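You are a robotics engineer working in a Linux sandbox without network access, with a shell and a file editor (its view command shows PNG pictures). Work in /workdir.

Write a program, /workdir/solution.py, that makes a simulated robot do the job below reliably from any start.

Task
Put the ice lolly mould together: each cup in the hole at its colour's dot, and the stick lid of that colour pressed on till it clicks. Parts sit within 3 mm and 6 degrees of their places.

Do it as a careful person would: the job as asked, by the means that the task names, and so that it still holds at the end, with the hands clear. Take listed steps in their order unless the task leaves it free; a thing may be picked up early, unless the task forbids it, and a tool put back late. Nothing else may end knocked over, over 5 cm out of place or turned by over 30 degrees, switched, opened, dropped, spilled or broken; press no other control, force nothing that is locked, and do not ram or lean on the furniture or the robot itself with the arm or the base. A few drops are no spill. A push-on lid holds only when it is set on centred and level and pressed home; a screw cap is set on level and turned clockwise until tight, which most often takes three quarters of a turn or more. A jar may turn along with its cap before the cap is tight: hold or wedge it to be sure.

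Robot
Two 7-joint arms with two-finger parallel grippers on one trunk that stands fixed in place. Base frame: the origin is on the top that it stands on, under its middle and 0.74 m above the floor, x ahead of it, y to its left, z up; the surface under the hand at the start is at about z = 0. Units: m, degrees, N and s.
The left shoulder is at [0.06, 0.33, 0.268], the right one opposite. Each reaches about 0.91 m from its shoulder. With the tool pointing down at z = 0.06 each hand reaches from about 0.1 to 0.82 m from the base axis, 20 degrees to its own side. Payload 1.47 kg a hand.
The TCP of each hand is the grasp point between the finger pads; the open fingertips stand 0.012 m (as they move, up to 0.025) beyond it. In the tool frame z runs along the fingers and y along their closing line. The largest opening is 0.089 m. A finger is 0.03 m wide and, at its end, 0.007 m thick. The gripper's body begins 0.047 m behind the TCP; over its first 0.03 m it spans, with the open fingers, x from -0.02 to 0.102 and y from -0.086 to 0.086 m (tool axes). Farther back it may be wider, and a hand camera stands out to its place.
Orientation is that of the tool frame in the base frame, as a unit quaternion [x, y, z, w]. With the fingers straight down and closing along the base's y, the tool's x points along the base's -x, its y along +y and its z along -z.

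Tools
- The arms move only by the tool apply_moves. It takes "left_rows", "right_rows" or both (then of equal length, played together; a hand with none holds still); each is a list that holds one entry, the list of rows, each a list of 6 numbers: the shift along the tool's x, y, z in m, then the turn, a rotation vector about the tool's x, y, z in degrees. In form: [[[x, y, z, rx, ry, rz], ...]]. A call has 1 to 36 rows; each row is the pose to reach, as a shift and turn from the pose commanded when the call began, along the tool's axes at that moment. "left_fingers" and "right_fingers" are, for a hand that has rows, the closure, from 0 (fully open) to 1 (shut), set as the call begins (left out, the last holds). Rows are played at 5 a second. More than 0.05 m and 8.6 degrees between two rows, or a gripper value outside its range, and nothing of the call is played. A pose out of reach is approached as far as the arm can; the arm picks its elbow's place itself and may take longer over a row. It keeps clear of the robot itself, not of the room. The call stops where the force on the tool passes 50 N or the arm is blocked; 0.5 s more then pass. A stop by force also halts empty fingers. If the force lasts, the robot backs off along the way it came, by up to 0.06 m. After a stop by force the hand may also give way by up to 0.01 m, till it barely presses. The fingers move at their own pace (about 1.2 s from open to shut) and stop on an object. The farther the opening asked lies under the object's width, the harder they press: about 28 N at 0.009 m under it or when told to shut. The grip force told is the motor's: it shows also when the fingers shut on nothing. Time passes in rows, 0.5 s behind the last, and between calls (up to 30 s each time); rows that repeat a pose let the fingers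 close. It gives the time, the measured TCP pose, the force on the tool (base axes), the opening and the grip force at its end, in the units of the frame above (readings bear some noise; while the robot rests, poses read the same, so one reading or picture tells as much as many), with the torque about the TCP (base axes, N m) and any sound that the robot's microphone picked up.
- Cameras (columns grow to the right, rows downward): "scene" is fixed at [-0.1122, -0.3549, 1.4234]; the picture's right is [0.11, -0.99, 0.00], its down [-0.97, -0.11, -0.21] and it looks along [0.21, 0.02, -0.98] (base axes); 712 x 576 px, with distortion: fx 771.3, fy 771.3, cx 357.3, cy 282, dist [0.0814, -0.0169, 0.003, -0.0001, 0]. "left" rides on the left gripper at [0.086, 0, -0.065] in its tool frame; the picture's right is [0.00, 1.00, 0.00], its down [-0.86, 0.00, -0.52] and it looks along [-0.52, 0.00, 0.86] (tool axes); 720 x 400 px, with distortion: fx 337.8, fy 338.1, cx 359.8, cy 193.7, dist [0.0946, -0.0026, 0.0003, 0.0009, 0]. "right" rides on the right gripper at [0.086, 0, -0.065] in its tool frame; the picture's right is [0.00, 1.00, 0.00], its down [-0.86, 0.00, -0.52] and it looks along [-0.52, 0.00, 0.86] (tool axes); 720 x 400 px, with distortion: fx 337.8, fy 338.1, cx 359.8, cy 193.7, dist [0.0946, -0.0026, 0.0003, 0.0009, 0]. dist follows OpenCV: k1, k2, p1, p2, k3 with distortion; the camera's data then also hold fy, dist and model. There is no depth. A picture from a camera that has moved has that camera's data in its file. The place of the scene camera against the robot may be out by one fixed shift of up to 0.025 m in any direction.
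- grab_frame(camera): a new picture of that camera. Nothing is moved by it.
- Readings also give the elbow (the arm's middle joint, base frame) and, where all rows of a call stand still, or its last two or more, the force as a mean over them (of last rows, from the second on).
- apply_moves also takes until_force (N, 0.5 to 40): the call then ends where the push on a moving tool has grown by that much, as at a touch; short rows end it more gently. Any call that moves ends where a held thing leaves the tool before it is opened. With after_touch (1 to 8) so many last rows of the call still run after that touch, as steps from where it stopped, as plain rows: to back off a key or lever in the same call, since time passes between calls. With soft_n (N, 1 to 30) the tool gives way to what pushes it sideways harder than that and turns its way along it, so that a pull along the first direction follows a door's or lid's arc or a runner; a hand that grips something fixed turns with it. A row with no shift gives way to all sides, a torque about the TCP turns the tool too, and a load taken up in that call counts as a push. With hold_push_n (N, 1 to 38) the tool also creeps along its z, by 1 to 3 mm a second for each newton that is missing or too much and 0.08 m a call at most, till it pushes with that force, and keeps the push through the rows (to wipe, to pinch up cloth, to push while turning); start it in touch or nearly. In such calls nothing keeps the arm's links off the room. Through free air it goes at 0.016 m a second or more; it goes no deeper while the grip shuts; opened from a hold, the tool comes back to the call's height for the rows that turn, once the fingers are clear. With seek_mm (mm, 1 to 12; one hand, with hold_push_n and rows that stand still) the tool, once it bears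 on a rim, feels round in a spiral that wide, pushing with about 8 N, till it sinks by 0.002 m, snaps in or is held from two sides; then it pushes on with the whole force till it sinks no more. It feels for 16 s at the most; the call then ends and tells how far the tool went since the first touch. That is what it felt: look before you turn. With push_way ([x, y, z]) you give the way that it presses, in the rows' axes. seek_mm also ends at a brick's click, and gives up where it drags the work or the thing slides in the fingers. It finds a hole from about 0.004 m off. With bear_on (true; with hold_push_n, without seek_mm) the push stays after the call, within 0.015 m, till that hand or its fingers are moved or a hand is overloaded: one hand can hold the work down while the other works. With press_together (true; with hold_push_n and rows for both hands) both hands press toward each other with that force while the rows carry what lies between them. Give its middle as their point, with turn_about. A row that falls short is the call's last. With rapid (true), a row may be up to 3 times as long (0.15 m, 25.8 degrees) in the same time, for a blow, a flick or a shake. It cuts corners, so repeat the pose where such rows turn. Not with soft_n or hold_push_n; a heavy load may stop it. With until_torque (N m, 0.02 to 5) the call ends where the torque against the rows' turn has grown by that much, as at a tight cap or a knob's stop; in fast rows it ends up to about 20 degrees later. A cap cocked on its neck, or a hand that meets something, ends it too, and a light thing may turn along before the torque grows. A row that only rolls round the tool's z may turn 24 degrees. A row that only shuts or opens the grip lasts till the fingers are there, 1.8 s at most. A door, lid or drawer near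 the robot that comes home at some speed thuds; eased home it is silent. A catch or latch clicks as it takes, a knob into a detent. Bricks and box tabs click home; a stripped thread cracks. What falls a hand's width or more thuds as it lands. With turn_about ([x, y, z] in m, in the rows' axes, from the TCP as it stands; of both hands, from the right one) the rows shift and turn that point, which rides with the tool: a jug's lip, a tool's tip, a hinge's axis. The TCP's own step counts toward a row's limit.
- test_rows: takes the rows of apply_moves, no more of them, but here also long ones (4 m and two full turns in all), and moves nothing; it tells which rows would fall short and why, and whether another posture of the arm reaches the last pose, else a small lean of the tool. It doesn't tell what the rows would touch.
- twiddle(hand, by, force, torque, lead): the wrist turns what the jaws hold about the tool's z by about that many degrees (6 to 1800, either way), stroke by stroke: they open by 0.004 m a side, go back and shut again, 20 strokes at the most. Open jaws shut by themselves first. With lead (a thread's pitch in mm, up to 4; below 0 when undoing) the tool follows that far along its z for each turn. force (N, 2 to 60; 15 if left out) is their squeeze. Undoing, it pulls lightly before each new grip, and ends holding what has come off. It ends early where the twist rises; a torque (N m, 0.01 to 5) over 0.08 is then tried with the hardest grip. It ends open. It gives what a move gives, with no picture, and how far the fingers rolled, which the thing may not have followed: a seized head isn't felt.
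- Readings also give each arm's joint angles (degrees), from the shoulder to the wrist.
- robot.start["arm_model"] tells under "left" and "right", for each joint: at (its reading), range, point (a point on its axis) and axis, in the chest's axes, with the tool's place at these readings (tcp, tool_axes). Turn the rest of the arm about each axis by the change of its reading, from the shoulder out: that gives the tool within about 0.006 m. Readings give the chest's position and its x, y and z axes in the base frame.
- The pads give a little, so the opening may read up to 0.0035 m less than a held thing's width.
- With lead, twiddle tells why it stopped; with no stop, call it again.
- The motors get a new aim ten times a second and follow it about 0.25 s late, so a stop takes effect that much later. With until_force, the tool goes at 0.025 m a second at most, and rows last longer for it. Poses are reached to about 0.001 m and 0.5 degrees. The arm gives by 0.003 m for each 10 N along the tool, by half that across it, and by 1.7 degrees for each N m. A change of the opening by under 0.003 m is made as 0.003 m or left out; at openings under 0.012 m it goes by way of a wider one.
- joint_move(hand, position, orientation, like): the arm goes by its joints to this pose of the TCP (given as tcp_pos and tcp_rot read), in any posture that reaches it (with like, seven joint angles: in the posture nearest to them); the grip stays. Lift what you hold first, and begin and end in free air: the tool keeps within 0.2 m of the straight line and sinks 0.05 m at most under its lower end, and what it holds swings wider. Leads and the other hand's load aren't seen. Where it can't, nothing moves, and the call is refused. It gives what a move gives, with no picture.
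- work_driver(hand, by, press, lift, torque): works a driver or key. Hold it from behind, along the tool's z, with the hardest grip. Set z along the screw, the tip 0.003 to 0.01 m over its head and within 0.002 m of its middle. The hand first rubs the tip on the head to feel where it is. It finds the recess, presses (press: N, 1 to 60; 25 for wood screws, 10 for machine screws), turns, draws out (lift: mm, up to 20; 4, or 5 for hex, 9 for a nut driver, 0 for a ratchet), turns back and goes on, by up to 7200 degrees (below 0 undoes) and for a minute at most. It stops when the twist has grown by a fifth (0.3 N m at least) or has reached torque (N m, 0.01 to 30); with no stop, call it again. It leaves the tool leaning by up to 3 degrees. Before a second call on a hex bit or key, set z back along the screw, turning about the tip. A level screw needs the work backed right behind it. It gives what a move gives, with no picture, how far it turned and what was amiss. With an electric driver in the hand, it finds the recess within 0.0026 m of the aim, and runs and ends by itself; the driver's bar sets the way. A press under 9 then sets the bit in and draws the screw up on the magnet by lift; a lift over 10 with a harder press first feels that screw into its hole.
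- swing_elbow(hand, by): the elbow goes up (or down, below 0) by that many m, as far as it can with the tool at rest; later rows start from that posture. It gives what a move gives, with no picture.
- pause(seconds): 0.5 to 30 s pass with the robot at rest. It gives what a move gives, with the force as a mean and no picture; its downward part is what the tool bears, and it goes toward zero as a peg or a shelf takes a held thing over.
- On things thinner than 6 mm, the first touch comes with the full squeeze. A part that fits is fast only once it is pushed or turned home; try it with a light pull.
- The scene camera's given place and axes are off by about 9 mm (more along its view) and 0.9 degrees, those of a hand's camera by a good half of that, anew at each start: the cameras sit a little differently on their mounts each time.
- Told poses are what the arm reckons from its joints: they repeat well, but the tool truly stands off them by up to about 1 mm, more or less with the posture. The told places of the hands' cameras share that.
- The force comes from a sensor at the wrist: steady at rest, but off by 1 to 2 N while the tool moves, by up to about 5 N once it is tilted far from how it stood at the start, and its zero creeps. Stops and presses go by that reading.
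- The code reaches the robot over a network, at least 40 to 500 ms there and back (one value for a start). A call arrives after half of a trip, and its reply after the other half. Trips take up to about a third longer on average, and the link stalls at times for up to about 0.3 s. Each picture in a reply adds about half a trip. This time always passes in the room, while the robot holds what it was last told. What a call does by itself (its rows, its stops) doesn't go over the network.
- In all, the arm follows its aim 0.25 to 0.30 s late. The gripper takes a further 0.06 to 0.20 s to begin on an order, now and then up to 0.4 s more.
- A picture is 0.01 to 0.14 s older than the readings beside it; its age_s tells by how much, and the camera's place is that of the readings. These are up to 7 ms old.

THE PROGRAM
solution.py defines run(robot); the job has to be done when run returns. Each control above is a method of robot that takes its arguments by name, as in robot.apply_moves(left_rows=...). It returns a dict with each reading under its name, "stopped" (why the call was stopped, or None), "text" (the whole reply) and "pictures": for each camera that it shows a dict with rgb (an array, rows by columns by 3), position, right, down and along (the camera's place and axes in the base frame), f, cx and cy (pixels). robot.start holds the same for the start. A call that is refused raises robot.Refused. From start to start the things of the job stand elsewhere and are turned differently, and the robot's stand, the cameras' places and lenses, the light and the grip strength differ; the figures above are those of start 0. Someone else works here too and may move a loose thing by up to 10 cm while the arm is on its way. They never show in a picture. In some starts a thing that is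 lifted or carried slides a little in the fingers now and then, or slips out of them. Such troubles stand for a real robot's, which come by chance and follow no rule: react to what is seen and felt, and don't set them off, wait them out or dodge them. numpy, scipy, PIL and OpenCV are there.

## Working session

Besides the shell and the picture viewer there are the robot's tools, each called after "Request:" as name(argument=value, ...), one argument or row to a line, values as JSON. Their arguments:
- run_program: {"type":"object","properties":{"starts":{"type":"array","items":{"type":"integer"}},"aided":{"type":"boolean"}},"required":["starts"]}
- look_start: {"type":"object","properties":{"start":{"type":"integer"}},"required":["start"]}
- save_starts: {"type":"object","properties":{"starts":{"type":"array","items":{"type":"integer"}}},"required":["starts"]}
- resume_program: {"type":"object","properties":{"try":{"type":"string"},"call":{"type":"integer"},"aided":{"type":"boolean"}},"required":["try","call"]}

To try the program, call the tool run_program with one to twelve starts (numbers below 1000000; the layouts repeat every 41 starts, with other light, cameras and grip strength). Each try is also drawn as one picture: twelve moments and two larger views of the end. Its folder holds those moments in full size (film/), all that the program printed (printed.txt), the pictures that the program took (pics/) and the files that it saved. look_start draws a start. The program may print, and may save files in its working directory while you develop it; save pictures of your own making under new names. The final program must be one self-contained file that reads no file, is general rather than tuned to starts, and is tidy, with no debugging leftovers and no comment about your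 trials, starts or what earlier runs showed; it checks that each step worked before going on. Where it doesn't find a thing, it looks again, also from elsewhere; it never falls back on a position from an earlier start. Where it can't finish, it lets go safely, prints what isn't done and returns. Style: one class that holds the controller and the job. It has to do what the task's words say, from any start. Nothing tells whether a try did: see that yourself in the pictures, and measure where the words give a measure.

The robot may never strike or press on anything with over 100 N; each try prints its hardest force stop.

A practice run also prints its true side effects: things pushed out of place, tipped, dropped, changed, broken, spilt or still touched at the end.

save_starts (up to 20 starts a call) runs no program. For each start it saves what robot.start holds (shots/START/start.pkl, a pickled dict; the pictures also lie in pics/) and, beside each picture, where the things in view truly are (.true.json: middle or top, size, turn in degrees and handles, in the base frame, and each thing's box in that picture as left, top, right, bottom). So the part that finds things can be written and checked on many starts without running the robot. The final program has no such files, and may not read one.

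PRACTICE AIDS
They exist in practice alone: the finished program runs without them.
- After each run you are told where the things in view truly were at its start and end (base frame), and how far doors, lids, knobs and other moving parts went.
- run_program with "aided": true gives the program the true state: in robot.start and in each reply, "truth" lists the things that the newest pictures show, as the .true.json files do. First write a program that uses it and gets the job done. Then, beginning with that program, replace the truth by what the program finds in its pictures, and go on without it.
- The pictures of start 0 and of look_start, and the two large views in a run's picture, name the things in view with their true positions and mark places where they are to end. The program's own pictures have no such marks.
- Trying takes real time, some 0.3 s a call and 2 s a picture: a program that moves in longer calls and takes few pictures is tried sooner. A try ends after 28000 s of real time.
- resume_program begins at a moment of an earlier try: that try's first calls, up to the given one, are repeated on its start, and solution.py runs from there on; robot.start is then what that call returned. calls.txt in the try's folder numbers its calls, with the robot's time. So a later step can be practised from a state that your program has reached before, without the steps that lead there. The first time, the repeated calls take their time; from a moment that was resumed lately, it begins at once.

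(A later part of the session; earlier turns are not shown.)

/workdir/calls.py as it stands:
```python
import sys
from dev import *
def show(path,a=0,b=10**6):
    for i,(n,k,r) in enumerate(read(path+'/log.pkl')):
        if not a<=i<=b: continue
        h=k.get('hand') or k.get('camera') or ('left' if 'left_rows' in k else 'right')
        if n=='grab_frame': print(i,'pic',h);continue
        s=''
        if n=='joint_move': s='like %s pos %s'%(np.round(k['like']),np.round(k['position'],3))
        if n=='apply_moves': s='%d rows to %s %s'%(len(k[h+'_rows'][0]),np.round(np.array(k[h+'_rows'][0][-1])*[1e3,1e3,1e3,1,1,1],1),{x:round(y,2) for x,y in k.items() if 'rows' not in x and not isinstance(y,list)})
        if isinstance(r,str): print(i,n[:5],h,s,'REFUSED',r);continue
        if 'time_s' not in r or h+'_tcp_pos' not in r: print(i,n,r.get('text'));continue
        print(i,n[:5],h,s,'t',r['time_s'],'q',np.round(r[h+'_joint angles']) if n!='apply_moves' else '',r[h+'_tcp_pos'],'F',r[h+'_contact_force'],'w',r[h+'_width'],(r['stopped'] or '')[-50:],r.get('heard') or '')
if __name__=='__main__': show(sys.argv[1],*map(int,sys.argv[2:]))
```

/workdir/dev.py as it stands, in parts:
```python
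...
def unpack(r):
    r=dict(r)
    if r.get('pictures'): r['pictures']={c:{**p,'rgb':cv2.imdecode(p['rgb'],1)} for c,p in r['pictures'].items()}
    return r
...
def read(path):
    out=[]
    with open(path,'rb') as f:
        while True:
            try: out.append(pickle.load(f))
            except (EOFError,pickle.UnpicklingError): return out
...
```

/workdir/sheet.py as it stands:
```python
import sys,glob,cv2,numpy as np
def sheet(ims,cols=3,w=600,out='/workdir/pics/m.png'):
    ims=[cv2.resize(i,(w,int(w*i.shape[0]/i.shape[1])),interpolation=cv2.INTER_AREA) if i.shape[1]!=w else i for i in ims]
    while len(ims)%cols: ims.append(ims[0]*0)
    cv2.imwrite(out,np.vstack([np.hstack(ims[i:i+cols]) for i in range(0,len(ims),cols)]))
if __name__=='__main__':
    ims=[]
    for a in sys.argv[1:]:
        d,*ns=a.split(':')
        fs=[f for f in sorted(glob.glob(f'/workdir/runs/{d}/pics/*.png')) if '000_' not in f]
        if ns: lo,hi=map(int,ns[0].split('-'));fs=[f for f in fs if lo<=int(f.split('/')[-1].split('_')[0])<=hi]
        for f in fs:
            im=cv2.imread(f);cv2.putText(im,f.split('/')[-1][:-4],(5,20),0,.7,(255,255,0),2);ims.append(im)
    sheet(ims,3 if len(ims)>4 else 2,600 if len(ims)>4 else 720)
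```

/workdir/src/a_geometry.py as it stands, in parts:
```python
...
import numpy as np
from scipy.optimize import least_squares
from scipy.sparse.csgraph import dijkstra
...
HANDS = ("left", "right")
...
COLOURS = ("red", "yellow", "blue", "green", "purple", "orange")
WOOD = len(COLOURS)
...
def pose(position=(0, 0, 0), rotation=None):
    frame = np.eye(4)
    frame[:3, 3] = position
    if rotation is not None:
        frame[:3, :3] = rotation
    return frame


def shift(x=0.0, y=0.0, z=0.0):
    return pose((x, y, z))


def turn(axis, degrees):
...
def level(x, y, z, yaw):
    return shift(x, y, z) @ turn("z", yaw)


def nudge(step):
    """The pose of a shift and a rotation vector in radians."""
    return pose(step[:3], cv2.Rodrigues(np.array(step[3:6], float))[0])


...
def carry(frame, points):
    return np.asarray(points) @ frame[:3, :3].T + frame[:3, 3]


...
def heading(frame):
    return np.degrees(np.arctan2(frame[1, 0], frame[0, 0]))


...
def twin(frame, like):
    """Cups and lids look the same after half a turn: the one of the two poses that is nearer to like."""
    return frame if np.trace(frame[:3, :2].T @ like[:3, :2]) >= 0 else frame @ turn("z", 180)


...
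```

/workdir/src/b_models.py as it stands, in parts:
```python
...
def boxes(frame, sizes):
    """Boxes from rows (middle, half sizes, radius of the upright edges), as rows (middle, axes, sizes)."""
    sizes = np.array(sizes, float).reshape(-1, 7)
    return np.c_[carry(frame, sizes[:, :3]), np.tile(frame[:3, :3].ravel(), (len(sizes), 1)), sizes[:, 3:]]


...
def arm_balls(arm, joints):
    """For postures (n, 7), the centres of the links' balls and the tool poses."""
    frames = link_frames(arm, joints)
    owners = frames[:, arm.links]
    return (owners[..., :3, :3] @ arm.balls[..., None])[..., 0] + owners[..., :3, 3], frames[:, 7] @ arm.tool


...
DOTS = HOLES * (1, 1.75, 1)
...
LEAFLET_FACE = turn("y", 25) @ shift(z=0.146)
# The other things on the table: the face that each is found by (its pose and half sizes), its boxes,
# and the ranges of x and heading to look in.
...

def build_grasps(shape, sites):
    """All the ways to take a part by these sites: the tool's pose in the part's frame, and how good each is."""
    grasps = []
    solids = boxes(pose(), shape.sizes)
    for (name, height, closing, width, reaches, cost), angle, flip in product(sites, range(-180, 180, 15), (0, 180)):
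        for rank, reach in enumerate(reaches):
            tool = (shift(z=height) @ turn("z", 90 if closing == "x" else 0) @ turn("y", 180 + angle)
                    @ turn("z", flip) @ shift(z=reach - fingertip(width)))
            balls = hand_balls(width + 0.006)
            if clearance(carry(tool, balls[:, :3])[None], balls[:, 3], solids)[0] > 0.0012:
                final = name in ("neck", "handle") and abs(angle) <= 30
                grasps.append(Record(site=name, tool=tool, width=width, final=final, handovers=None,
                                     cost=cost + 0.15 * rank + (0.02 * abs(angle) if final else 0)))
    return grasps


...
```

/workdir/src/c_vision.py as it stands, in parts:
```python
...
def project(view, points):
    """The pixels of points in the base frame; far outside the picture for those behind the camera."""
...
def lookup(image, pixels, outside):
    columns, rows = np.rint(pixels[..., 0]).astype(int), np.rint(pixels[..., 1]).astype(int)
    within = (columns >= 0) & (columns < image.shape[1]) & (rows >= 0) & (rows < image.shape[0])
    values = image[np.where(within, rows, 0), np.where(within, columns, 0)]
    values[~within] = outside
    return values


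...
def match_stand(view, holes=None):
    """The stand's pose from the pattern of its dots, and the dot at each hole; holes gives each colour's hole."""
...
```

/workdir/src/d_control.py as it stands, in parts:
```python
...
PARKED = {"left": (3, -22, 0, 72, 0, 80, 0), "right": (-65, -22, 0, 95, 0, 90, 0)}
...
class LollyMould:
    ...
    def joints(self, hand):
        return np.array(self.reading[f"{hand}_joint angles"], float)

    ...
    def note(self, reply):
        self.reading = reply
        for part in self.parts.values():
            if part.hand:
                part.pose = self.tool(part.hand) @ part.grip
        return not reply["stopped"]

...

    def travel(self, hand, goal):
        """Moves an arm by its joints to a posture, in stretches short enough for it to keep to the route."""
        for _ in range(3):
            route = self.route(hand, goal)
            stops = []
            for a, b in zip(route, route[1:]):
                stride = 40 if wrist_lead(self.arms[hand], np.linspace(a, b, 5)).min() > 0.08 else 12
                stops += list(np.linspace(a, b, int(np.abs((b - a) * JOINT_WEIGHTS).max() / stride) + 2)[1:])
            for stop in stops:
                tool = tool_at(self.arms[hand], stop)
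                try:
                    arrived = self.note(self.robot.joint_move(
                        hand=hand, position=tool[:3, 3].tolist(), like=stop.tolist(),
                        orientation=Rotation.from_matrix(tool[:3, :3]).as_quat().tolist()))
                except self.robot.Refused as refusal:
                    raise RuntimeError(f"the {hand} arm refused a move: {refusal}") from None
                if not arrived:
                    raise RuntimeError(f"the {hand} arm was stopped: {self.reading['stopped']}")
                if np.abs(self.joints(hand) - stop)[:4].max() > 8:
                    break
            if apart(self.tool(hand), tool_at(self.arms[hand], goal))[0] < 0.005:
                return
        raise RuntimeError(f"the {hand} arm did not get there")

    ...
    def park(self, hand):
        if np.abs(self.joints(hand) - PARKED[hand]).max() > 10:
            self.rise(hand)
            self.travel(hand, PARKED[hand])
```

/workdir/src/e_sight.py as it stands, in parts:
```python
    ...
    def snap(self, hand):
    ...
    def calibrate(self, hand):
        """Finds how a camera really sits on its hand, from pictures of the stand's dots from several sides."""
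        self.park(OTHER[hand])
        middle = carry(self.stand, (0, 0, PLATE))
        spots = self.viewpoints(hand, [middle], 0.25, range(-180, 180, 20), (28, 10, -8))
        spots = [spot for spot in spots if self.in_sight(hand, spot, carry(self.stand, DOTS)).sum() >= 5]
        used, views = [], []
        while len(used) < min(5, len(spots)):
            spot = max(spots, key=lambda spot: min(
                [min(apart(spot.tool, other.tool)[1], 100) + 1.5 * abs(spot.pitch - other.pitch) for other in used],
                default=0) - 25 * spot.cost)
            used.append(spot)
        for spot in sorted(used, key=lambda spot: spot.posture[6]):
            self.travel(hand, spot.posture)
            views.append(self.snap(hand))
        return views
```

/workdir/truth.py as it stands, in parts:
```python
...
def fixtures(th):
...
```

Request:
run_program(
  starts=[1,2,8,11,20,27,29,31],
  aided=true,
)

```text
start 1: the program ran to its end; ended at 82 s after 64 calls; force stops 0; side effects: none; picture: runs/012_start1/film.png
truly, at the start (base frame, m): lolly stand middle [0.265, -0.26, 0.033], turned 36.0 degrees; red lolly cup middle [0.31, -0.038, 0.043], turned -45.0 degrees; blue lolly cup middle [0.501, 0.102, 0.043], turned -31.0 degrees; green lolly cup middle [0.454, -0.146, 0.043], turned -166.0 degrees; purple lolly cup middle [0.309, 0.105, 0.048], turned -87.0 degrees; orange lolly cup middle [0.17, -0.088, 0.043], turned -107.0 degrees; red stick lid middle [0.447, -0.478, 0.054], turned 126.0 degrees; yellow stick lid middle [0.349, -0.574, 0.053], turned -150.0 degrees; blue stick lid middle [0.109, -0.55, 0.02], turned 68.0 degrees; green stick lid middle [0.203, -0.451, 0.02], turned -2.0 degrees; purple stick lid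 middle [0.54, -0.619, 0.02], turned -29.0 degrees; orange stick lid middle [0.34, -0.442, 0.054], turned -89.0 degrees; stick block middle [0.341, -0.485, 0.028], turned -89.0 degrees; cup drainer middle [0.312, 0.062, 0.012], turned -87.0 degrees; leaflet middle [0.627, -0.262, 0.133], turned -96.0 degrees
truly, at the end (base frame, m): lolly stand middle [0.265, -0.26, 0.033], turned 36.0 degrees; red lolly cup middle [0.31, -0.038, 0.043], turned -45.0 degrees; yellow lolly cup middle [0.239, 0.101, 0.048], turned -87.0 degrees; blue lolly cup middle [0.501, 0.102, 0.043], turned -31.0 degrees; green lolly cup middle [0.454, -0.146, 0.043], turned -166.0 degrees; purple lolly cup middle [0.309, 0.105, 0.048], turned -87.0 degrees; orange lolly cup middle [0.17, -0.088, 0.043], turned -107.0 degrees; red stick lid middle [0.447, -0.478, 0.054], turned 126.0 degrees; yellow stick lid middle [0.349, -0.574, 0.053], turned -150.0 degrees; blue stick lid middle [0.109, -0.55, 0.02], turned 68.0 degrees; green stick lid middle [0.203, -0.451, 0.02], turned -2.0 degrees; purple stick lid middle [0.54, -0.619, 0.02], turned -29.0 degrees; orange stick lid middle [0.34, -0.442, 0.054], turned -89.0 degrees; stick block middle [0.341, -0.485, 0.028], turned -89.0 degrees; leaflet middle [0.627, -0.262, 0.133], turned -96.0 degrees; cup drainer middle [0.312, 0.062, 0.012], turned -87.0 degrees
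left [0, 0, 2, 4] [6, 6, 6, 4, 5]
right [4, 6, 6, 2] [6, 6, 6, 6, 6]
real 90 calls 64

start 2: the program ran to its end; ended at 99 s after 61 calls; force stops 0; side effects: none; picture: runs/012_start2/film.png
truly, at the start (base frame, m): lolly stand middle [0.31, -0.146, 0.033], turned -63.0 degrees; red lolly cup middle [0.29, 0.109, 0.048], turned -92.0 degrees; yellow lolly cup middle [0.223, 0.197, 0.048], turned -92.0 degrees; blue lolly cup middle [0.459, 0.104, 0.043], turned 2.0 degrees; green lolly cup middle [0.474, -0.017, 0.043], turned 107.0 degrees; purple lolly cup middle [0.293, 0.195, 0.048], turned -92.0 degrees; orange lolly cup middle [0.321, 0.021, 0.043], turned 180.0 degrees; red stick lid middle [0.5, -0.378, 0.02], turned -129.0 degrees; yellow stick lid middle [0.244, -0.606, 0.02], turned -79.0 degrees; blue stick lid middle [0.248, -0.47, 0.054], turned 23.0 degrees; green stick lid middle [0.182, -0.32, 0.02], turned -62.0 degrees; purple stick lid middle [0.404, -0.432, 0.054], turned -92.0 degrees; orange stick lid middle [0.337, -0.344, 0.054], turned -92.0 degrees; stick block middle [0.336, -0.387, 0.028], turned -92.0 degrees; cup drainer middle [0.292, 0.152, 0.012], turned -92.0 degrees; leaflet middle [0.627, -0.088, 0.133], turned -90.0 degrees
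truly, at the end (base frame, m): lolly stand middle [0.31, -0.146, 0.033], turned -63.0 degrees; red lolly cup middle [0.29, 0.109, 0.048], turned -92.0 degrees; yellow lolly cup middle [0.223, 0.197, 0.048], turned -92.0 degrees; blue lolly cup middle [0.459, 0.104, 0.043], turned 2.0 degrees; green lolly cup middle [0.474, -0.017, 0.043], turned 107.0 degrees; purple lolly cup middle [0.293, 0.195, 0.048], turned -92.0 degrees; orange lolly cup middle [0.321, 0.021, 0.043], turned 180.0 degrees; red stick lid middle [0.5, -0.378, 0.02], turned -129.0 degrees; yellow stick lid middle [0.244, -0.606, 0.02], turned -79.0 degrees; blue stick lid middle [0.248, -0.47, 0.054], turned 23.0 degrees; green stick lid middle [0.182, -0.32, 0.02], turned -62.0 degrees; purple stick lid middle [0.404, -0.432, 0.054], turned -92.0 degrees; orange stick lid middle [0.337, -0.344, 0.054], turned -92.0 degrees; stick block middle [0.336, -0.387, 0.028], turned -92.0 degrees; leaflet middle [0.627, -0.088, 0.133], turned -90.0 degrees; cup drainer middle [0.292, 0.152, 0.012], turned -92.0 degrees
left [2, 0, 4] [6, 6, 6, 5, 6]
right [5, 2, 6, 0] [6, 6, 5, 5, 6]
real 95 calls 61

start 8: the program crashed; ended at 68 s after 49 calls; force stops 0; side effects: none; picture: runs/012_start8/film.png
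truly, at the start (base frame, m): lolly stand middle [0.308, -0.221, 0.033], turned 137.0 degrees; red lolly cup middle [0.333, -0.043, 0.048], turned -90.0 degrees; yellow lolly cup middle [0.117, 0.05, 0.043], turned -68.0 degrees; blue lolly cup middle [0.514, 0.042, 0.043], turned 37.0 degrees; green lolly cup middle [0.403, -0.043, 0.048], turned -90.0 degrees; purple lolly cup middle [0.384, 0.2, 0.043], turned 5.0 degrees; orange lolly cup middle [0.113, -0.041, 0.043], turned -120.0 degrees; red stick lid middle [0.46, -0.399, 0.02], turned 167.0 degrees; yellow stick lid middle [0.345, -0.587, 0.054], turned 65.0 degrees; blue stick lid middle [0.137, -0.452, 0.02], turned -44.0 degrees; green stick lid middle [0.251, -0.41, 0.053], turned -55.0 degrees; purple stick lid middle [0.444, -0.488, 0.054], turned -70.0 degrees; orange stick lid middle [0.34, -0.457, 0.054], turned -90.0 degrees; stick block middle [0.34, -0.5, 0.028], turned -90.0 degrees; cup drainer middle [0.333, 0.0, 0.012], turned -90.0 degrees; leaflet middle [0.617, -0.289, 0.133], turned -90.0 degrees
truly, at the end (base frame, m): lolly stand middle [0.308, -0.221, 0.033], turned 137.0 degrees; red lolly cup middle [0.333, -0.043, 0.048], turned -90.0 degrees; yellow lolly cup middle [0.117, 0.05, 0.043], turned -68.0 degrees; blue lolly cup middle [0.514, 0.042, 0.043], turned 37.0 degrees; green lolly cup middle [0.403, -0.043, 0.048], turned -90.0 degrees; orange lolly cup middle [0.113, -0.041, 0.043], turned -120.0 degrees; red stick lid middle [0.46, -0.399, 0.02], turned 167.0 degrees; yellow stick lid middle [0.345, -0.587, 0.054], turned 65.0 degrees; blue stick lid middle [0.137, -0.452, 0.02], turned -44.0 degrees; green stick lid middle [0.251, -0.41, 0.053], turned -55.0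 degrees; purple stick lid middle [0.444, -0.488, 0.054], turned -70.0 degrees; orange stick lid middle [0.34, -0.457, 0.054], turned -90.0 degrees; leaflet middle [0.617, -0.289, 0.133], turned -90.0 degrees; cup drainer middle [0.333, 0.0, 0.012], turned -90.0 degrees
left [0, 0, 0, 0] [6, 6, 6, 6, 6]
Traceback (most recent call last):
  File "solution.py", line 17, in run
    print(h,[len(match_stand(v)[1]) for v in m.sweep(h,pts,w,.41,12)],[len(match_stand(v)[1]) for v in m.calibrate(h)])
                                             ~~~~~~~^^^^^^^^^^^^^^^^
  File "/workdir/mould.py", line 960, in sweep
    self.travel(hand, spots[best].posture)
    ~~~~~~~~~~~^^^^^^^^^^^^^^^^^^^^^^^^^^^
  File "/workdir/mould.py", line 818, in travel
    raise RuntimeError(f"the {hand} arm did not get there")
RuntimeError: the right arm did not get there

start 11: the program ran to its end; ended at 109 s after 64 calls; force stops 0; side effects: none; picture: runs/012_start11/film.png
truly, at the start (base frame, m): lolly stand middle [0.177, 0.091, 0.033], turned -7.0 degrees; red lolly cup middle [0.379, 0.202, 0.043], turned -18.0 degrees; yellow lolly cup middle [0.171, 0.375, 0.043], turned 85.0 degrees; blue lolly cup middle [0.419, 0.428, 0.043], turned -45.0 degrees; green lolly cup middle [0.459, 0.243, 0.048], turned -99.0 degrees; purple lolly cup middle [0.206, 0.455, 0.043], turned 145.0 degrees; red stick lid middle [0.442, -0.072, 0.02], turned 76.0 degrees; yellow stick lid middle [0.37, -0.361, 0.03], turned 99.0 degrees; blue stick lid middle [0.216, -0.203, 0.054], turned 2.0 degrees; green stick lid middle [0.149, -0.091, 0.054], turned 11.0 degrees; purple stick lid middle [0.538, -0.251, 0.02], turned -51.0 degrees; orange stick lid middle [0.253, -0.063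, 0.054], turned -77.0 degrees; leaflet middle [0.625, 0.052, 0.133], turned -91.0 degrees; stick block middle [0.263, -0.105, 0.028], turned -77.0 degrees; cup drainer middle [0.396, 0.296, 0.012], turned -99.0 degrees
truly, at the end (base frame, m): lolly stand middle [0.177, 0.091, 0.033], turned -7.0 degrees; red lolly cup middle [0.379, 0.202, 0.043], turned -18.0 degrees; yellow lolly cup middle [0.171, 0.375, 0.043], turned 85.0 degrees; blue lolly cup middle [0.419, 0.428, 0.043], turned -45.0 degrees; green lolly cup middle [0.459, 0.243, 0.048], turned -99.0 degrees; purple lolly cup middle [0.206, 0.455, 0.043], turned 145.0 degrees; orange lolly cup middle [0.188, 0.241, 0.043], turned 155.0 degrees; red stick lid middle [0.442, -0.072, 0.02], turned 76.0 degrees; green stick lid middle [0.149, -0.091, 0.054], turned 11.0 degrees; purple stick lid middle [0.538, -0.251, 0.02], turned -51.0 degrees; orange stick lid middle [0.253, -0.063, 0.054], turned -77.0 degrees; stick block middle [0.263, -0.105, 0.028], turned -77.0 degrees; cup drainer middle [0.396, 0.296, 0.012], turned -99.0 degrees; leaflet middle [0.625, 0.052, 0.133], turned -91.0 degrees
left [0, 2, 6] [6, 6, 6, 3, 6]
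right [0, 0, 0, 5] [6, 6, 5, 3, 6]
real 105 calls 64

start 20: the program ran to its end; ended at 96 s after 57 calls; force stops 0; side effects: none; picture: runs/012_start20/film.png
truly, at the start (base frame, m): lolly stand middle [0.271, -0.115, 0.033], turned 172.0 degrees; red lolly cup middle [0.243, 0.035, 0.048], turned -90.0 degrees; yellow lolly cup middle [0.172, 0.121, 0.048], turned -90.0 degrees; blue lolly cup middle [0.486, 0.208, 0.043], turned 57.0 degrees; green lolly cup middle [0.436, 0.053, 0.043], turned -87.0 degrees; purple lolly cup middle [0.327, 0.246, 0.043], turned -67.0 degrees; orange lolly cup middle [0.173, 0.035, 0.048], turned -90.0 degrees; red stick lid middle [0.478, -0.293, 0.02], turned 43.0 degrees; yellow stick lid middle [0.34, -0.393, 0.054], turned -90.0 degrees; green stick lid middle [0.212, -0.268, 0.02], turned 122.0 degrees; purple stick lid middle [0.539, -0.494, 0.02], turned 119.0 degrees; orange stick lid middle [0.244, -0.174, 0.025], turned 134.0 degrees; leaflet middle [0.654, -0.133, 0.133], turned -94.0 degrees; cup drainer middle [0.243, 0.078, 0.012], turned -90.0 degrees; stick block middle [0.34, -0.35, 0.028], turned -90.0 degrees
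truly, at the end (base frame, m): lolly stand middle [0.271, -0.115, 0.033], turned 172.0 degrees; red lolly cup middle [0.243, 0.035, 0.048], turned -90.0 degrees; yellow lolly cup middle [0.172, 0.121, 0.048], turned -90.0 degrees; blue lolly cup middle [0.486, 0.208, 0.043], turned 57.0 degrees; green lolly cup middle [0.436, 0.053, 0.043], turned -87.0 degrees; purple lolly cup middle [0.327, 0.246, 0.043], turned -67.0 degrees; orange lolly cup middle [0.173, 0.035, 0.048], turned -90.0 degrees; red stick lid middle [0.478, -0.293, 0.02], turned 43.0 degrees; yellow stick lid middle [0.34, -0.393, 0.054], turned -90.0 degrees; blue stick lid middle [0.179, -0.464, 0.02], turned 53.0 degrees; green stick lid middle [0.212, -0.268, 0.02], turned 122.0 degrees; purple stick lid middle [0.539, -0.494, 0.02], turned 119.0 degrees; orange stick lid middle [0.244, -0.174, 0.025], turned 134.0 degrees; cup drainer middle [0.243, 0.078, 0.012], turned -90.0 degrees; stick block middle [0.34, -0.35, 0.028], turned -90.0 degrees; leaflet middle [0.654, -0.133, 0.133], turned -94.0 degrees
left [2, 2, 6] [6, 6, 5, 6, 6]
right [0, 3, 5] [6, 6, 6, 6, 6]
real 93 calls 57

start 27: the program ran to its end; ended at 112 s after 66 calls; force stops 0; side effects: none; picture: runs/012_start27/film.png
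truly, at the start (base frame, m): lolly stand middle [0.273, -0.097, 0.033], turned 120.0 degrees; red lolly cup middle [0.348, 0.107, 0.048], turned -98.0 degrees; yellow lolly cup middle [0.18, 0.082, 0.043], turned -99.0 degrees; blue lolly cup middle [0.414, 0.307, 0.043], turned 115.0 degrees; green lolly cup middle [0.417, 0.097, 0.048], turned -98.0 degrees; purple lolly cup middle [0.338, 0.338, 0.043], turned -172.0 degrees; orange lolly cup middle [0.278, 0.116, 0.048], turned -98.0 degrees; red stick lid middle [0.471, -0.236, 0.02], turned 82.0 degrees; yellow stick lid middle [0.407, -0.498, 0.02], turned 56.0 degrees; blue stick lid middle [0.243, -0.436, 0.053], turned -7.0 degrees; green stick lid middle [0.236, -0.191, 0.03], turned -71.0 degrees; purple stick lid middle [0.5, -0.375, 0.02], turned 174.0 degrees; orange stick lid middle [0.34, -0.307, 0.054], turned -90.0 degrees; stick block middle [0.34, -0.35, 0.028], turned -90.0 degrees; cup drainer middle [0.354, 0.149, 0.012], turned -98.0 degrees; leaflet middle [0.649, -0.112, 0.133], turned -90.0 degrees
truly, at the end (base frame, m): lolly stand middle [0.273, -0.097, 0.033], turned 120.0 degrees; red lolly cup middle [0.348, 0.107, 0.048], turned -98.0 degrees; yellow lolly cup middle [0.18, 0.082, 0.043], turned -99.0 degrees; blue lolly cup middle [0.414, 0.307, 0.043], turned 115.0 degrees; green lolly cup middle [0.417, 0.097, 0.048], turned -98.0 degrees; purple lolly cup middle [0.338, 0.338, 0.043], turned -172.0 degrees; orange lolly cup middle [0.278, 0.116, 0.048], turned -98.0 degrees; red stick lid middle [0.471, -0.236, 0.02], turned 82.0 degrees; yellow stick lid middle [0.407, -0.498, 0.02], turned 56.0 degrees; blue stick lid middle [0.243, -0.436, 0.053], turned -7.0 degrees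; green stick lid middle [0.236, -0.191, 0.03], turned -71.0 degrees; purple stick lid middle [0.5, -0.375, 0.02], turned 174.0 degrees; orange stick lid middle [0.34, -0.307, 0.054], turned -90.0 degrees; stick block middle [0.34, -0.35, 0.028], turned -90.0 degrees; cup drainer middle [0.354, 0.149, 0.012], turned -98.0 degrees; leaflet middle [0.649, -0.112, 0.133], turned -90.0 degrees
left [5, 6, 0] [6, 6, 6, 6, 5]
right [2, 5, 0, 5] [6, 6, 6, 6, 6]
real 109 calls 66

start 29: the program ran to its end; ended at 105 s after 62 calls; force stops 0; side effects: none; picture: runs/012_start29/film.png
truly, at the start (base frame, m): lolly stand middle [0.372, 0.032, 0.033], turned 8.0 degrees; red lolly cup middle [0.361, 0.128, 0.015], turned 175.0 degrees; yellow lolly cup middle [0.26, 0.411, 0.015], turned 10.0 degrees; blue lolly cup middle [0.463, 0.294, 0.043], turned -99.0 degrees; green lolly cup middle [0.448, 0.178, 0.043], turned -149.0 degrees; purple lolly cup middle [0.429, 0.409, 0.043], turned -33.0 degrees; orange lolly cup middle [0.189, 0.184, 0.043], turned -147.0 degrees; red stick lid middle [0.446, -0.099, 0.02], turned 109.0 degrees; yellow stick lid middle [0.34, -0.293, 0.054], turned -90.0 degrees; blue stick lid middle [0.069, -0.219, 0.02], turned -70.0 degrees; green stick lid middle [0.122, -0.027, 0.02], turned 142.0 degrees; purple stick lid middle [0.41, -0.293, 0.054], turned -90.0 degrees; orange stick lid middle [0.322, -0.142, 0.02], turned 103.0 degrees; cup drainer middle [0.34, 0.27, 0.012], turned -90.0 degrees; stick block middle [0.34, -0.25, 0.028], turned -90.0 degrees; leaflet middle [0.624, 0.058, 0.133], turned -87.0 degrees
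truly, at the end (base frame, m): lolly stand middle [0.372, 0.032, 0.033], turned 8.0 degrees; red lolly cup middle [0.361, 0.128, 0.015], turned 175.0 degrees; yellow lolly cup middle [0.26, 0.411, 0.015], turned 10.0 degrees; blue lolly cup middle [0.463, 0.294, 0.043], turned -99.0 degrees; green lolly cup middle [0.448, 0.178, 0.043], turned -149.0 degrees; purple lolly cup middle [0.429, 0.409, 0.043], turned -33.0 degrees; orange lolly cup middle [0.189, 0.184, 0.043], turned -147.0 degrees; red stick lid middle [0.446, -0.099, 0.02], turned 109.0 degrees; blue stick lid middle [0.069, -0.219, 0.02], turned -70.0 degrees; green stick lid middle [0.122, -0.027, 0.02], turned 142.0 degrees; purple stick lid middle [0.41, -0.293, 0.054], turned -90.0 degrees; orange stick lid middle [0.322, -0.142, 0.02], turned 103.0 degrees; leaflet middle [0.624, 0.058, 0.133], turned -87.0 degrees; stick block middle [0.34, -0.25, 0.028], turned -90.0 degrees; cup drainer middle [0.34, 0.27, 0.012], turned -90.0 degrees
left [3, 3, 2] [6, 6, 4, 6, 6]
right [0, 3, 0, 4] [6, 6, 6, 4, 6]
real 102 calls 62

start 31: the program ran to its end; ended at 104 s after 66 calls; force stops 0; side effects: none; picture: runs/012_start31/film.png
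truly, at the start (base frame, m): lolly stand middle [0.305, 0.141, 0.033], turned -6.0 degrees; red lolly cup middle [0.35, 0.392, 0.048], turned -88.0 degrees; yellow lolly cup middle [0.113, 0.452, 0.043], turned -47.0 degrees; blue lolly cup middle [0.417, 0.48, 0.048], turned -88.0 degrees; green lolly cup middle [0.345, 0.291, 0.043], turned 27.0 degrees; purple lolly cup middle [0.347, 0.478, 0.048], turned -88.0 degrees; orange lolly cup middle [0.262, 0.289, 0.043], turned -36.0 degrees; red stick lid middle [0.443, -0.085, 0.02], turned 101.0 degrees; yellow stick lid middle [0.221, -0.221, 0.053], turned 42.0 degrees; blue stick lid middle [0.129, -0.228, 0.02], turned -78.0 degrees; green stick lid middle [0.177, -0.086, 0.054], turned -93.0 degrees; purple stick lid middle [0.519, -0.134, 0.02], turned -112.0 degrees; orange stick lid middle [0.247, -0.09, 0.054], turned -93.0 degrees; cup drainer middle [0.348, 0.435, 0.012], turned -88.0 degrees; leaflet middle [0.643, 0.219, 0.133], turned -85.0 degrees; stick block middle [0.245, -0.133, 0.028], turned -93.0 degrees
truly, at the end (base frame, m): lolly stand middle [0.305, 0.141, 0.033], turned -6.0 degrees; red lolly cup middle [0.35, 0.392, 0.048], turned -88.0 degrees; yellow lolly cup middle [0.113, 0.452, 0.043], turned -47.0 degrees; blue lolly cup middle [0.417, 0.48, 0.048], turned -88.0 degrees; green lolly cup middle [0.345, 0.291, 0.043], turned 27.0 degrees; purple lolly cup middle [0.347, 0.478, 0.048], turned -88.0 degrees; orange lolly cup middle [0.262, 0.289, 0.043], turned -36.0 degrees; red stick lid middle [0.443, -0.085, 0.02], turned 101.0 degrees; purple stick lid middle [0.519, -0.134, 0.02], turned -112.0 degrees; cup drainer middle [0.348, 0.435, 0.012], turned -88.0 degrees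; stick block middle [0.245, -0.133, 0.028], turned -93.0 degrees; leaflet middle [0.643, 0.219, 0.133], turned -85.0 degrees
left [3, 6, 2, 6] [6, 6, 6, 4, 6]
right [0, 0, 0, 0] [6, 6, 6, 6, 6]
real 104 calls 66
```

```bash
cd /workdir; python calls.py runs/012_start8 42 | cut -c1-190; python - <<'EOF'
from sheet import *
ims=[]
for s in(1,8,11,31):
    ims+=[cv2.imread(f) for f in [f for f in sorted(glob.glob(f'runs/012_start{s}/pics/*.png')) if '000_' not in f][:4]]
sheet(ims,4,480)
EOF
```

```text
42 joint right like [-44. -57.   1. 143.  -4.  97. 121.] pos [ 0.182 -0.466  0.325] t 57.8 q [-45. -57.   2. 143.  -3.  97. 120.] [0.1823, -0.4665, 0.3252] F [0.3, 0.0, 0.1] w 0.0887  
43 pic right
44 joint right like [-54. -26.   1. 120.  -3.  86.  73.] pos [ 0.254 -0.614  0.365] t 60.0 q [-54. -26.   0. 120.  -3.  86.  74.] [0.2534, -0.614, 0.3655] F [-0.3, 0.2, -0.2] w 0.0887  
45 joint right like [-64.   4.  -0.  97.  -2.  74.  26.] pos [ 0.28  -0.802  0.325] t 61.9 q [-61.   4.  -3.  97.  -2.  74.  26.] [0.2793, -0.8021, 0.3252] F [-0.1, 0.2, 0.0] w 0.0887  
46 pic right
47 joint right like [-28.   3.  -2.  99.   0.  75.  -0.] pos [ 0.501 -0.588  0.325] t 63.8 q [-42.   3.  12.  99.  -1.  75.   0.] [0.5014, -0.5867, 0.3253] F [0.1, -0.1, -0.1] w 0.0887  
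48 joint right like [ -2.   1.   6. 100.   2.  75. -27.] pos [ 0.559 -0.29   0.325] t 66.1 q [-23.   1.  27. 100.   1.  75. -26.] [0.559, -0.2905, 0.3249] F [-0.1, 0.1, -0.2] w 0.0887  
49 joint right like [  7.   1.  14. 101.   3.  75. -40.] pos [ 0.52  -0.145  0.325] t 67.5 q [-14.   0.  35. 102.   3.  75. -40.] [0.5201, -0.1456, 0.3238] F [0.0, 0.0, -0.1] w 0.0887  
```

View /workdir/pics/m.png

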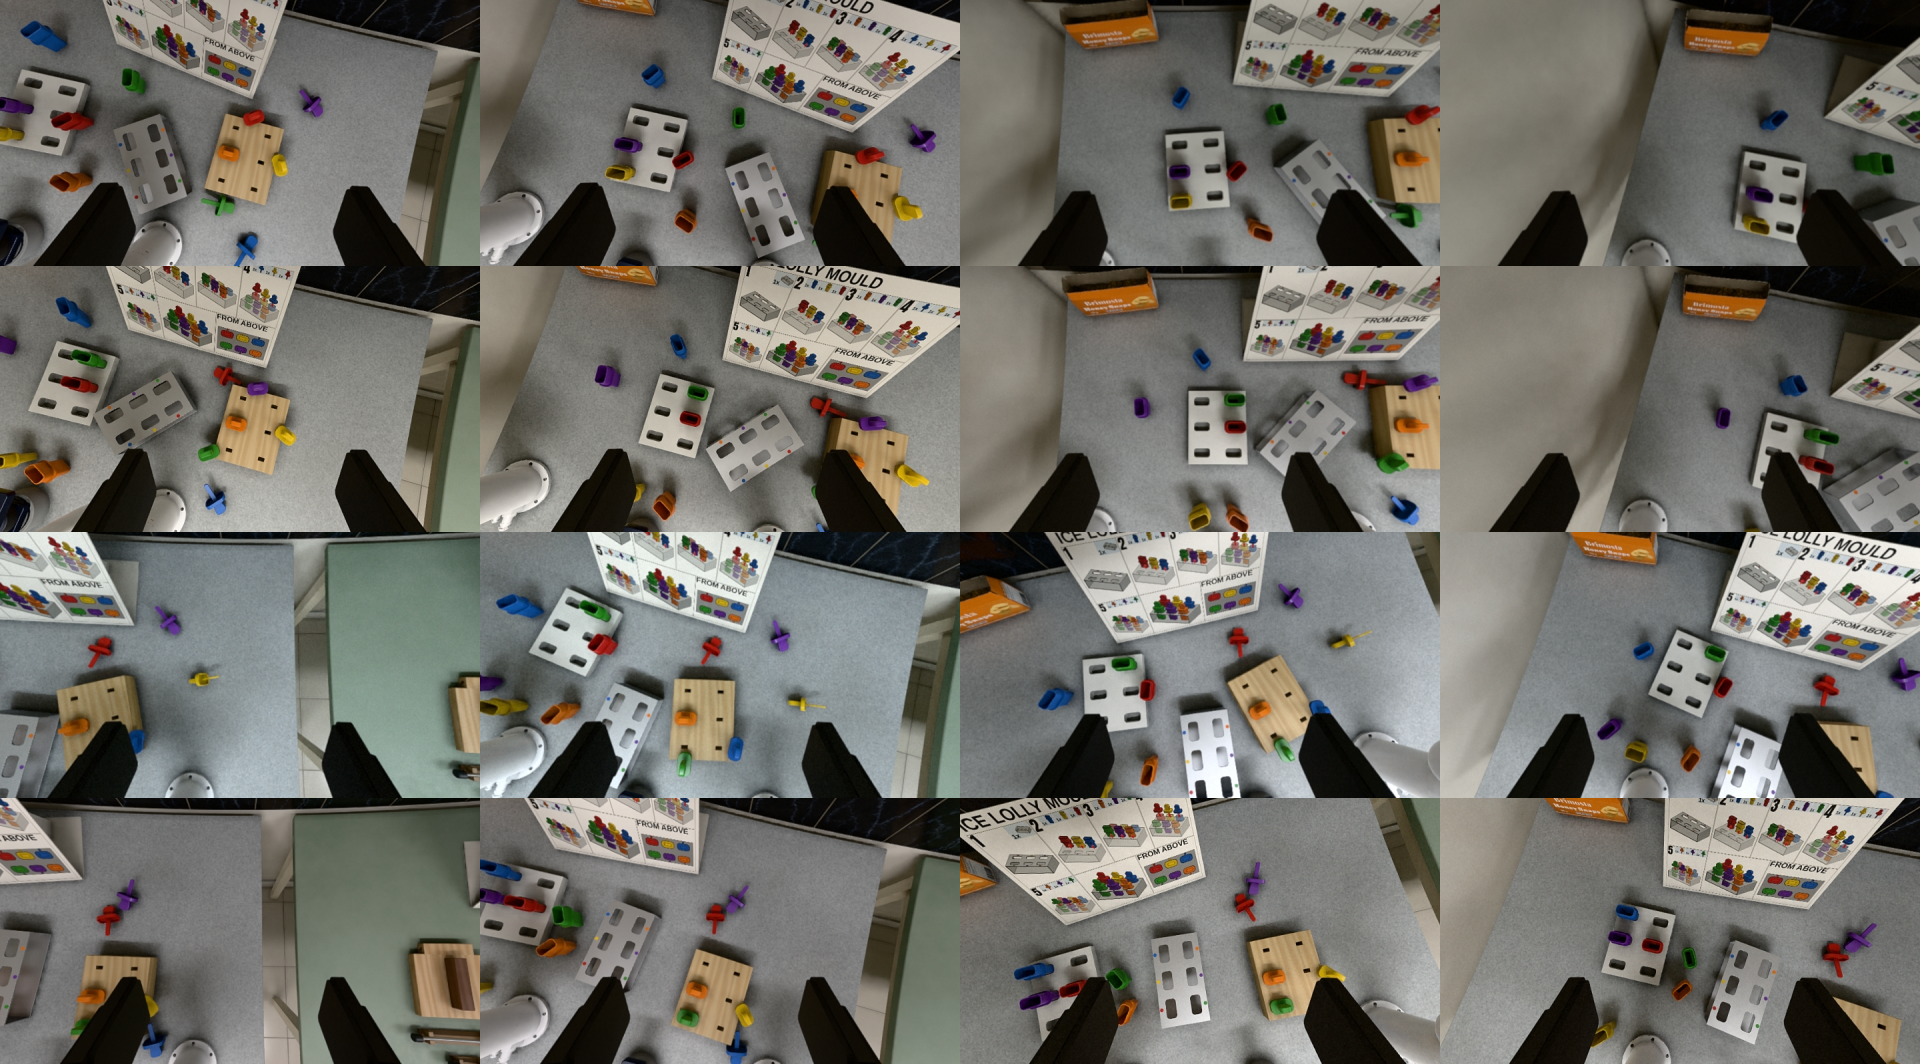

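```bash
cd /workdir; python - <<'EOF'
s=open('/workdir/src/b_models.py').read()
a=s.index("# The other things on the table");b=s.index("def build_grasps")
s=s[:a]+'''# The other things on the table: the face that each is found by (its pose and half sizes), the mix of colour
# channels in which that face stands out, whether it is wooden, the ranges of x and heading, and its boxes.
FIXTURES = {
    "leaflet": Record(face=LEAFLET_FACE @ turn("y", -90), half=(0.146, 0.21), mix=(0.5, 0.5, 0), wooden=False,
                      x=(0.42, 0.62), yaw=(-18, 18),
                      solids=[(LEAFLET_FACE, (0.02, 0, 0, 0.021, 0.212, 0.148, 0)),
                              (pose(), (0.13, 0, 0.08, 0.065, 0.212, 0.08, 0))]),
    "block": Record(face=shift(z=0.056), half=(0.1, 0.08), mix=(1.5, 0, -0.8), wooden=True, x=(0.1, 0.56),
                    yaw=(-90, 84), solids=[(pose(), (0, 0, 0.028, 0.1, 0.08, 0.028, 0))]),
    "drainer": Record(face=shift(z=0.024), half=(0.1, 0.08), mix=(0.3, 0.4, 0.3), wooden=False, x=(0.1, 0.56),
                      yaw=(-90, 84), solids=[(pose(), (0, 0, 0.012, 0.1, 0.08, 0.012, 0))]),
    "carton": Record(face=shift(z=0.055) @ turn("y", -90), half=(0.055, 0.1075), mix=(0.5, 0, -0.35), wooden=False,
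                     x=(0.54, 0.7), yaw=(-24, 24), solids=[(pose(), (0.028, 0, 0.06, 0.035, 0.115, 0.06, 0))])}


'''+s[b:]
open('/workdir/src/b_models.py','w').write(s)
s=open('/workdir/src/c_vision.py').read()
s+='''

def face_scores(views, images, fixture, places, gap):
    """How well a fixture's face stands out at each of these places (x, y, heading), in each view."""
    steps = np.linspace(-0.85, 0.85, 6)
    rim = np.array([point for step, side in product(steps, (-1, 1)) for point in ((step, side, 0), (side, step, 0))])
    outward = np.trunc(rim)
    rim = rim * (*fixture.half, 0)
    points = carry(fixture.face, np.stack([rim - gap * outward, rim + gap * outward]))
    spin = np.exp(1j * np.radians(places[:, 2]))[:, None, None]
    flat = (points[..., :2] @ (1, 1j)) * spin + (places[:, :2] @ (1, 1j))[:, None, None]
    points = np.stack([flat.real, flat.imag, np.broadcast_to(points[..., 2], flat.shape)], axis=-1)
    scores = []
    for view, image in zip(views, images):
        pixels = project(view, points)
        values = lookup(image, pixels, np.nan)
        fitting = (lookup(view.labels, pixels[:, 0], -1) == WOOD) == fixture.wooden
        scores.append(np.nan_to_num(np.clip((values[:, 0] - values[:, 1]) / 0.2, -1, fitting)).mean(1))
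    return np.array(scores)


def find_fixture(views, fixture, near=None):
    """A fixture's pose, or None if no view shows it."""
    images = [np.log(view.image + 8) @ np.float32(fixture.mix) for view in views]
    if near is None:
        grid = np.array(list(product(np.arange(*fixture.x, 0.016), np.arange(-0.75, 0.75, 0.016))))
        places = np.vstack([np.c_[grid, np.full(len(grid), yaw)] for yaw in range(fixture.yaw[0], fixture.yaw[1] + 1, 6)])
        blurred = [cv2.GaussianBlur(image, (0, 0), 2) for image in images]
        scores = np.concatenate([face_scores(views, blurred, fixture, chunk, 0.014).sum(0)
                                 for chunk in np.array_split(places, 40)])
        starts = []
        for _ in range(4):
            starts.append(places[scores.argmax()])
            scores[np.linalg.norm(places[:, :2] - starts[-1][:2], axis=1) < 0.04] = -np.inf
    else:
        starts = [np.array([*near[:2, 3], heading(near)])]
    images = [cv2.GaussianBlur(image, (0, 0), 1) for image in images]
    offsets = np.array(list(product(range(-3, 4), repeat=3)))
    found = []
    for place in starts:
        for gap in (0.01, 0.006, 0.004):
            places = place + offsets * (0.4 * gap, 0.4 * gap, 150 * gap)
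            scores = face_scores(views, images, fixture, places, gap)
            weights = np.exp(20 * (scores.sum(0) - scores.sum(0).max()))
            place = weights @ places / weights.sum()
        found.append((scores.sum(0).max(), scores.max(), level(*place[:2], 0, place[2])))
    _, best, frame = max(found, key=lambda entry: entry[0])
    return frame if best > 0.4 else None


def find_table_edge(view):
    """The y of the table's left edge, where its bluish grey ends, or None."""
    x, y = np.meshgrid(np.arange(0.1, 0.68, 0.004), np.arange(0.3, 1.0, 0.004), indexing="ij")
    tones = np.log(cv2.GaussianBlur(view.image, (0, 0), 1.5) + 8)
    blueness = lookup(tones[..., 2] - tones[..., 0], project(view, np.stack([x, y, 0 * x], axis=-1)), np.nan)
    blueness = cv2.blur(blueness, (1, 1))
    steps = np.nan_to_num(blueness[:, :-8] - blueness[:, 8:])
    steps = cv2.blur(np.clip(steps, -0.1, 0.1), (5, 9))
    profile = np.percentile(steps, 40, axis=0)
    return y[0, profile.argmax() + 4], profile.max(), np.sort(profile)[-16]
'''
open('/workdir/src/c_vision.py','w').write(s)
s=open('/workdir/src/e_sight.py').read()
s=s.replace('''            views.append(self.snap(hand))
        return views
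''','''            views.append(self.snap(hand))
        return views

    def fit_mount(self, hand, views):
        sightings = []
        for view in views:
            frame, dots = match_stand(view)
            if len(dots) >= 4:
                turned = twin(frame, self.stand) is not frame
                sightings += [(view, len(DOTS) - 1 - hole if turned else hole, dot) for hole, dot in dots.items()]
                self.stand = twin(frame, self.stand) if len(dots) == len(DOTS) else self.stand
        votes = np.zeros((len(COLOURS), len(DOTS)))
        for _, hole, dot in sightings:
            votes[dot.colour, hole] += 1
        holes = linear_sum_assignment(-votes)[1]
        sightings = [(view, hole, dot) for view, hole, dot in sightings if dot.whole and holes[dot.colour] == hole]
        if len(sightings) < 15:
            return False

        def misfit(values):
            for view in views:
                view.camera = view.told @ nudge(values[:6])
            dots = carry(self.stand @ level(*values[6:]), DOTS)
            return np.concatenate([project(view, dots[hole]) - dot.pixel for view, hole, dot in sightings]
                                  + [0.25 * values[:9] / (0.005, 0.005, 0.005, 0.01, 0.01, 0.01, 1, 1, 0.0005)])

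        fit = least_squares(misfit, np.zeros(10), x_scale=[0.01] * 9 + [1], loss="soft_l1", f_scale=0.5)
        self.stand = shift(z=-fit.x[8]) @ self.stand @ level(*fit.x[6:])
        self.holes, self.mounts[hand] = holes, nudge(fit.x[:6])
        for view in self.views:
            view.camera = view.told @ self.mounts[view.hand]
        self.fit = fit
        return np.median(np.abs(fit.fun)) < 0.6
''')
open('/workdir/src/e_sight.py','w').write(s)
s=open('/workdir/src/a_geometry.py').read()
s=s.replace('import least_squares','import least_squares, linear_sum_assignment')
open('/workdir/src/a_geometry.py','w').write(s)
s=open('/workdir/src/d_control.py').read()
s=s.replace('''        for _ in range(3):
            route = self.route''','''        for _ in range(6):
            route = self.route''')
s=s.replace('''                if np.abs(self.joints(hand) - stop)[:4].max() > 8:
                    break
''','''                if self.departure(hand, stop) > 0.03:
                    break
''')
s=s.replace('''    def travel(self, hand, goal):''','''    def departure(self, hand, posture):
        """How far the links of an arm are from where they would be in this posture."""
        links = arm_balls(self.arms[hand], np.array([self.joints(hand), posture], float))[0]
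        return np.linalg.norm(links[0] - links[1], axis=1).max()

    def travel(self, hand, goal):''')
s=s.replace("if np.abs(self.joints(hand) - PARKED[hand]).max() > 10:","if self.departure(hand, PARKED[hand]) > 0.05:")
open('/workdir/src/d_control.py','w').write(s)
EOF
cat > offview.py <<'EOF'
import os
os.environ['OMP_NUM_THREADS']='1';os.environ['OPENBLAS_NUM_THREADS']='1'
from dev import *
from truth import *
cv2.setNumThreads(1)
class Feed:
    def grab_frame(s,camera): return s.next
def views(path):
    log=read(path+'/log.pkl');f=Feed();f.start=log[0][2];m=LollyMould(f);th={};V=[]
    for i,(n,k,r) in enumerate(log):
        if isinstance(r,str):continue
        for t in r.get('truth') or []: th[t['name']]=t
        if n=='grab_frame': f.next=unpack(r);V.append(m.snap(k['camera']));V[-1].n=i
        elif 'left_tcp_pos' in r: m.note({'stopped':None,**r})
    m.views=V
    return m,V,th
def calibrated(path):
    m,V,th=views(path);t=th['lolly stand'];m.stand=level(*t['centre'][:2],0,t['yaw']);out=[]
    for h in HANDS:
        W=[v for v in V if v.hand==h and v.told[2,3]<.33][-5:]
        if len(W)==5: ok=m.fit_mount(h,W);out.append('%s %s n%d rms%.2f mount %s %s stand %s'%(h[0],ok,len(m.fit.fun)//2-4,m.fit.fun.std(),(m.fit.x[:3]*1e3).round(1),np.degrees(m.fit.x[3:6]).round(2),(1e3*(np.r_[m.stand[:2,3]-t['centre'][:2],m.fit.x[8]])).round(1)))
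    return m,V,th,out
EOF
cat > /tmp/t.py <<'EOF'
import sys;sys.path.insert(0,'/workdir')
from offview import *
for s in sys.argv[1:]:
    m,V,th=views(f'/workdir/runs/012_start{s}');F=fixtures(th);o='';t=time.time()
    for n,fx in FIXTURES.items():
        T=find_fixture(V[:4],fx)
        o+=' %s %s'%(n,None if T is None else '?' if n not in F else np.r_[(T-F[n])[:2,3]*1e3,(heading(T)-heading(F[n])+90)%180-90].round().astype(int))
    print(s,o,'edge',np.round(find_table_edge(V[3]),3),np.round(find_table_edge(V[2]),3),F['carton'][1,3].round(2) if 'carton' in F else '','%.0fs'%(time.time()-t))
    m,V,th,out=calibrated(f'/workdir/runs/012_start{s}');print('  ',' | '.join(out))
EOF
python build.py; python /tmp/t.py 1 2 8 11 > /tmp/a.txt & python /tmp/t.py 20 27 29 31; wait; cat /tmp/a.txt
```

```text
20  leaflet [-2  5  1] block [-4  8  0] drainer [ 246 -228   82] carton [-7  7  1] edge [0.588 0.1   0.009] [0.596 0.1   0.008] 0.43 3s
   l True n29 rms0.18 mount [ 1.3 -9.  -1.2] [0.22 0.42 0.37] stand [0.1 0.  0.1] | r True n30 rms0.18 mount [ 2.2 -0.2 -9.7] [-0.06  0.39  0.66] stand [ 0.  -0.1  1.5]
27  leaflet [13 -3  1] block [11 -2  1] drainer [-19 -26 -90] carton [ 0 -6  1] edge [0.576 0.1   0.012] [0.568 0.1   0.01 ] 0.43 2s
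   l True n29 rms0.19 mount [ -3.6   1.4 -15.2] [-0.05 -0.5   0.84] stand [ 0.2  0.9 -0.8] | r True n30 rms0.19 mount [-4.9  4.2 -5.3] [-0.63  0.13  0.23] stand [0.3 0.2 1.4]
29  leaflet [10  1  0] block [ 7 -1  0] drainer [ 7 -1  0] carton [15  5  2] edge [0.696 0.1   0.004] [0.42  0.011 0.007] 0.53 3s
   l True n28 rms0.23 mount [3.8 2.9 4.7] [-0.41 -0.19  0.23] stand [-0.3  0.5 -0.6] | r True n28 rms0.29 mount [  2.8   7.3 -11.7] [ 0.13 -0.56  0.22] stand [0.2 0.  1.8]
31  leaflet [-2 -6  1] block [-4  2  0] drainer [ 127 -430    5] carton ? edge [0.832 0.1   0.008] [0.352 0.015 0.005]  3s
   l True n24 rms0.14 mount [-5.4  1.7 -3.2] [0.55 0.02 0.06] stand [ 0.2 -1.1 -0.1] | r True n29 rms0.25 mount [  2.7  -0.9 -14.1] [ 0.41  0.22 -0.04] stand [ 0.  -0.2  2.2]
1  leaflet [ 6 -3  0] block [ 1  4 -3] drainer [ 138 -369   -6] carton [ 5 -1  2] edge [0.432 0.1   0.007] [0.44  0.1   0.002] 0.28 3s
   l True n26 rms0.18 mount [-4.2 -0.1  8.9] [ 0.34 -0.02  0.64] stand [-0.3 -0.4  0. ] | r True n30 rms0.16 mount [ 2.  -0.7  5.2] [-0.43  0.08 -0.91] stand [ 1.  -0.1  0.6]
2  leaflet [ 6 -2  0] block [ 3  1 -1] drainer [ 2 -3  1] carton [ 5 -4  0] edge [0.532 0.1   0.01 ] [0.528 0.1   0.008] 0.38 2s
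   l True n29 rms0.16 mount [ -0.9   4.2 -11.6] [-0.07 -0.17 -0.12] stand [-1.   0.6 -0.5] | r True n28 rms0.32 mount [ -2.5   1.4 -13.1] [ 0.1   0.21 -0.46] stand [0.7 0.7 1.2]
8  leaflet [ 3  3 -1] block [-2 -1  4] drainer [1 3 0] carton [5 5 0] edge [0.44  0.1   0.007] [0.44  0.1   0.003] 0.28 3s
   l True n30 rms0.23 mount [ 5.6 -3.5 -4.1] [-0.4  -0.2   0.36] stand [ 0.2  0.9 -1.2]
11  leaflet [ 1  3 -1] block [-3  7 -2] drainer [  69 -248  -85] carton ? edge [0.736 0.1   0.005] [0.46  0.009 0.005]  3s
   l True n24 rms0.15 mount [-2.9  0.4 -3.6] [0.27 0.18 0.45] stand [-0.4 -0.5 -0.3] | r True n23 rms0.17 mount [ 4.  -4.2 -3.9] [-0.19  0.38 -0.31] stand [-0.  -0.4  1.8]
```

```bash
cd /workdir; cat > /tmp/t.py <<'EOF'
import sys;sys.path.insert(0,'/workdir')
from offview import *
from sheet import sheet
PAL=np.array([(0,0,255),(0,255,255),(255,0,0),(0,200,0),(200,0,160),(0,128,255),(120,170,200)],np.uint8)
ims=[]
for s in sys.argv[1:]:
    m,V,th=views(f'/workdir/runs/012_start{s}');F=fixtures(th)
    for v in V[1:3]:
        im=v.image[...,::-1].clip(0,255).astype(np.uint8);l=(im*.5).astype(np.uint8);l[v.labels>=0]=PAL[v.labels[v.labels>=0]];ims+=[im,l]
sheet(ims,4,480)
EOF
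python /tmp/t.py 20 27 31 1
```

```text
(no output)
```

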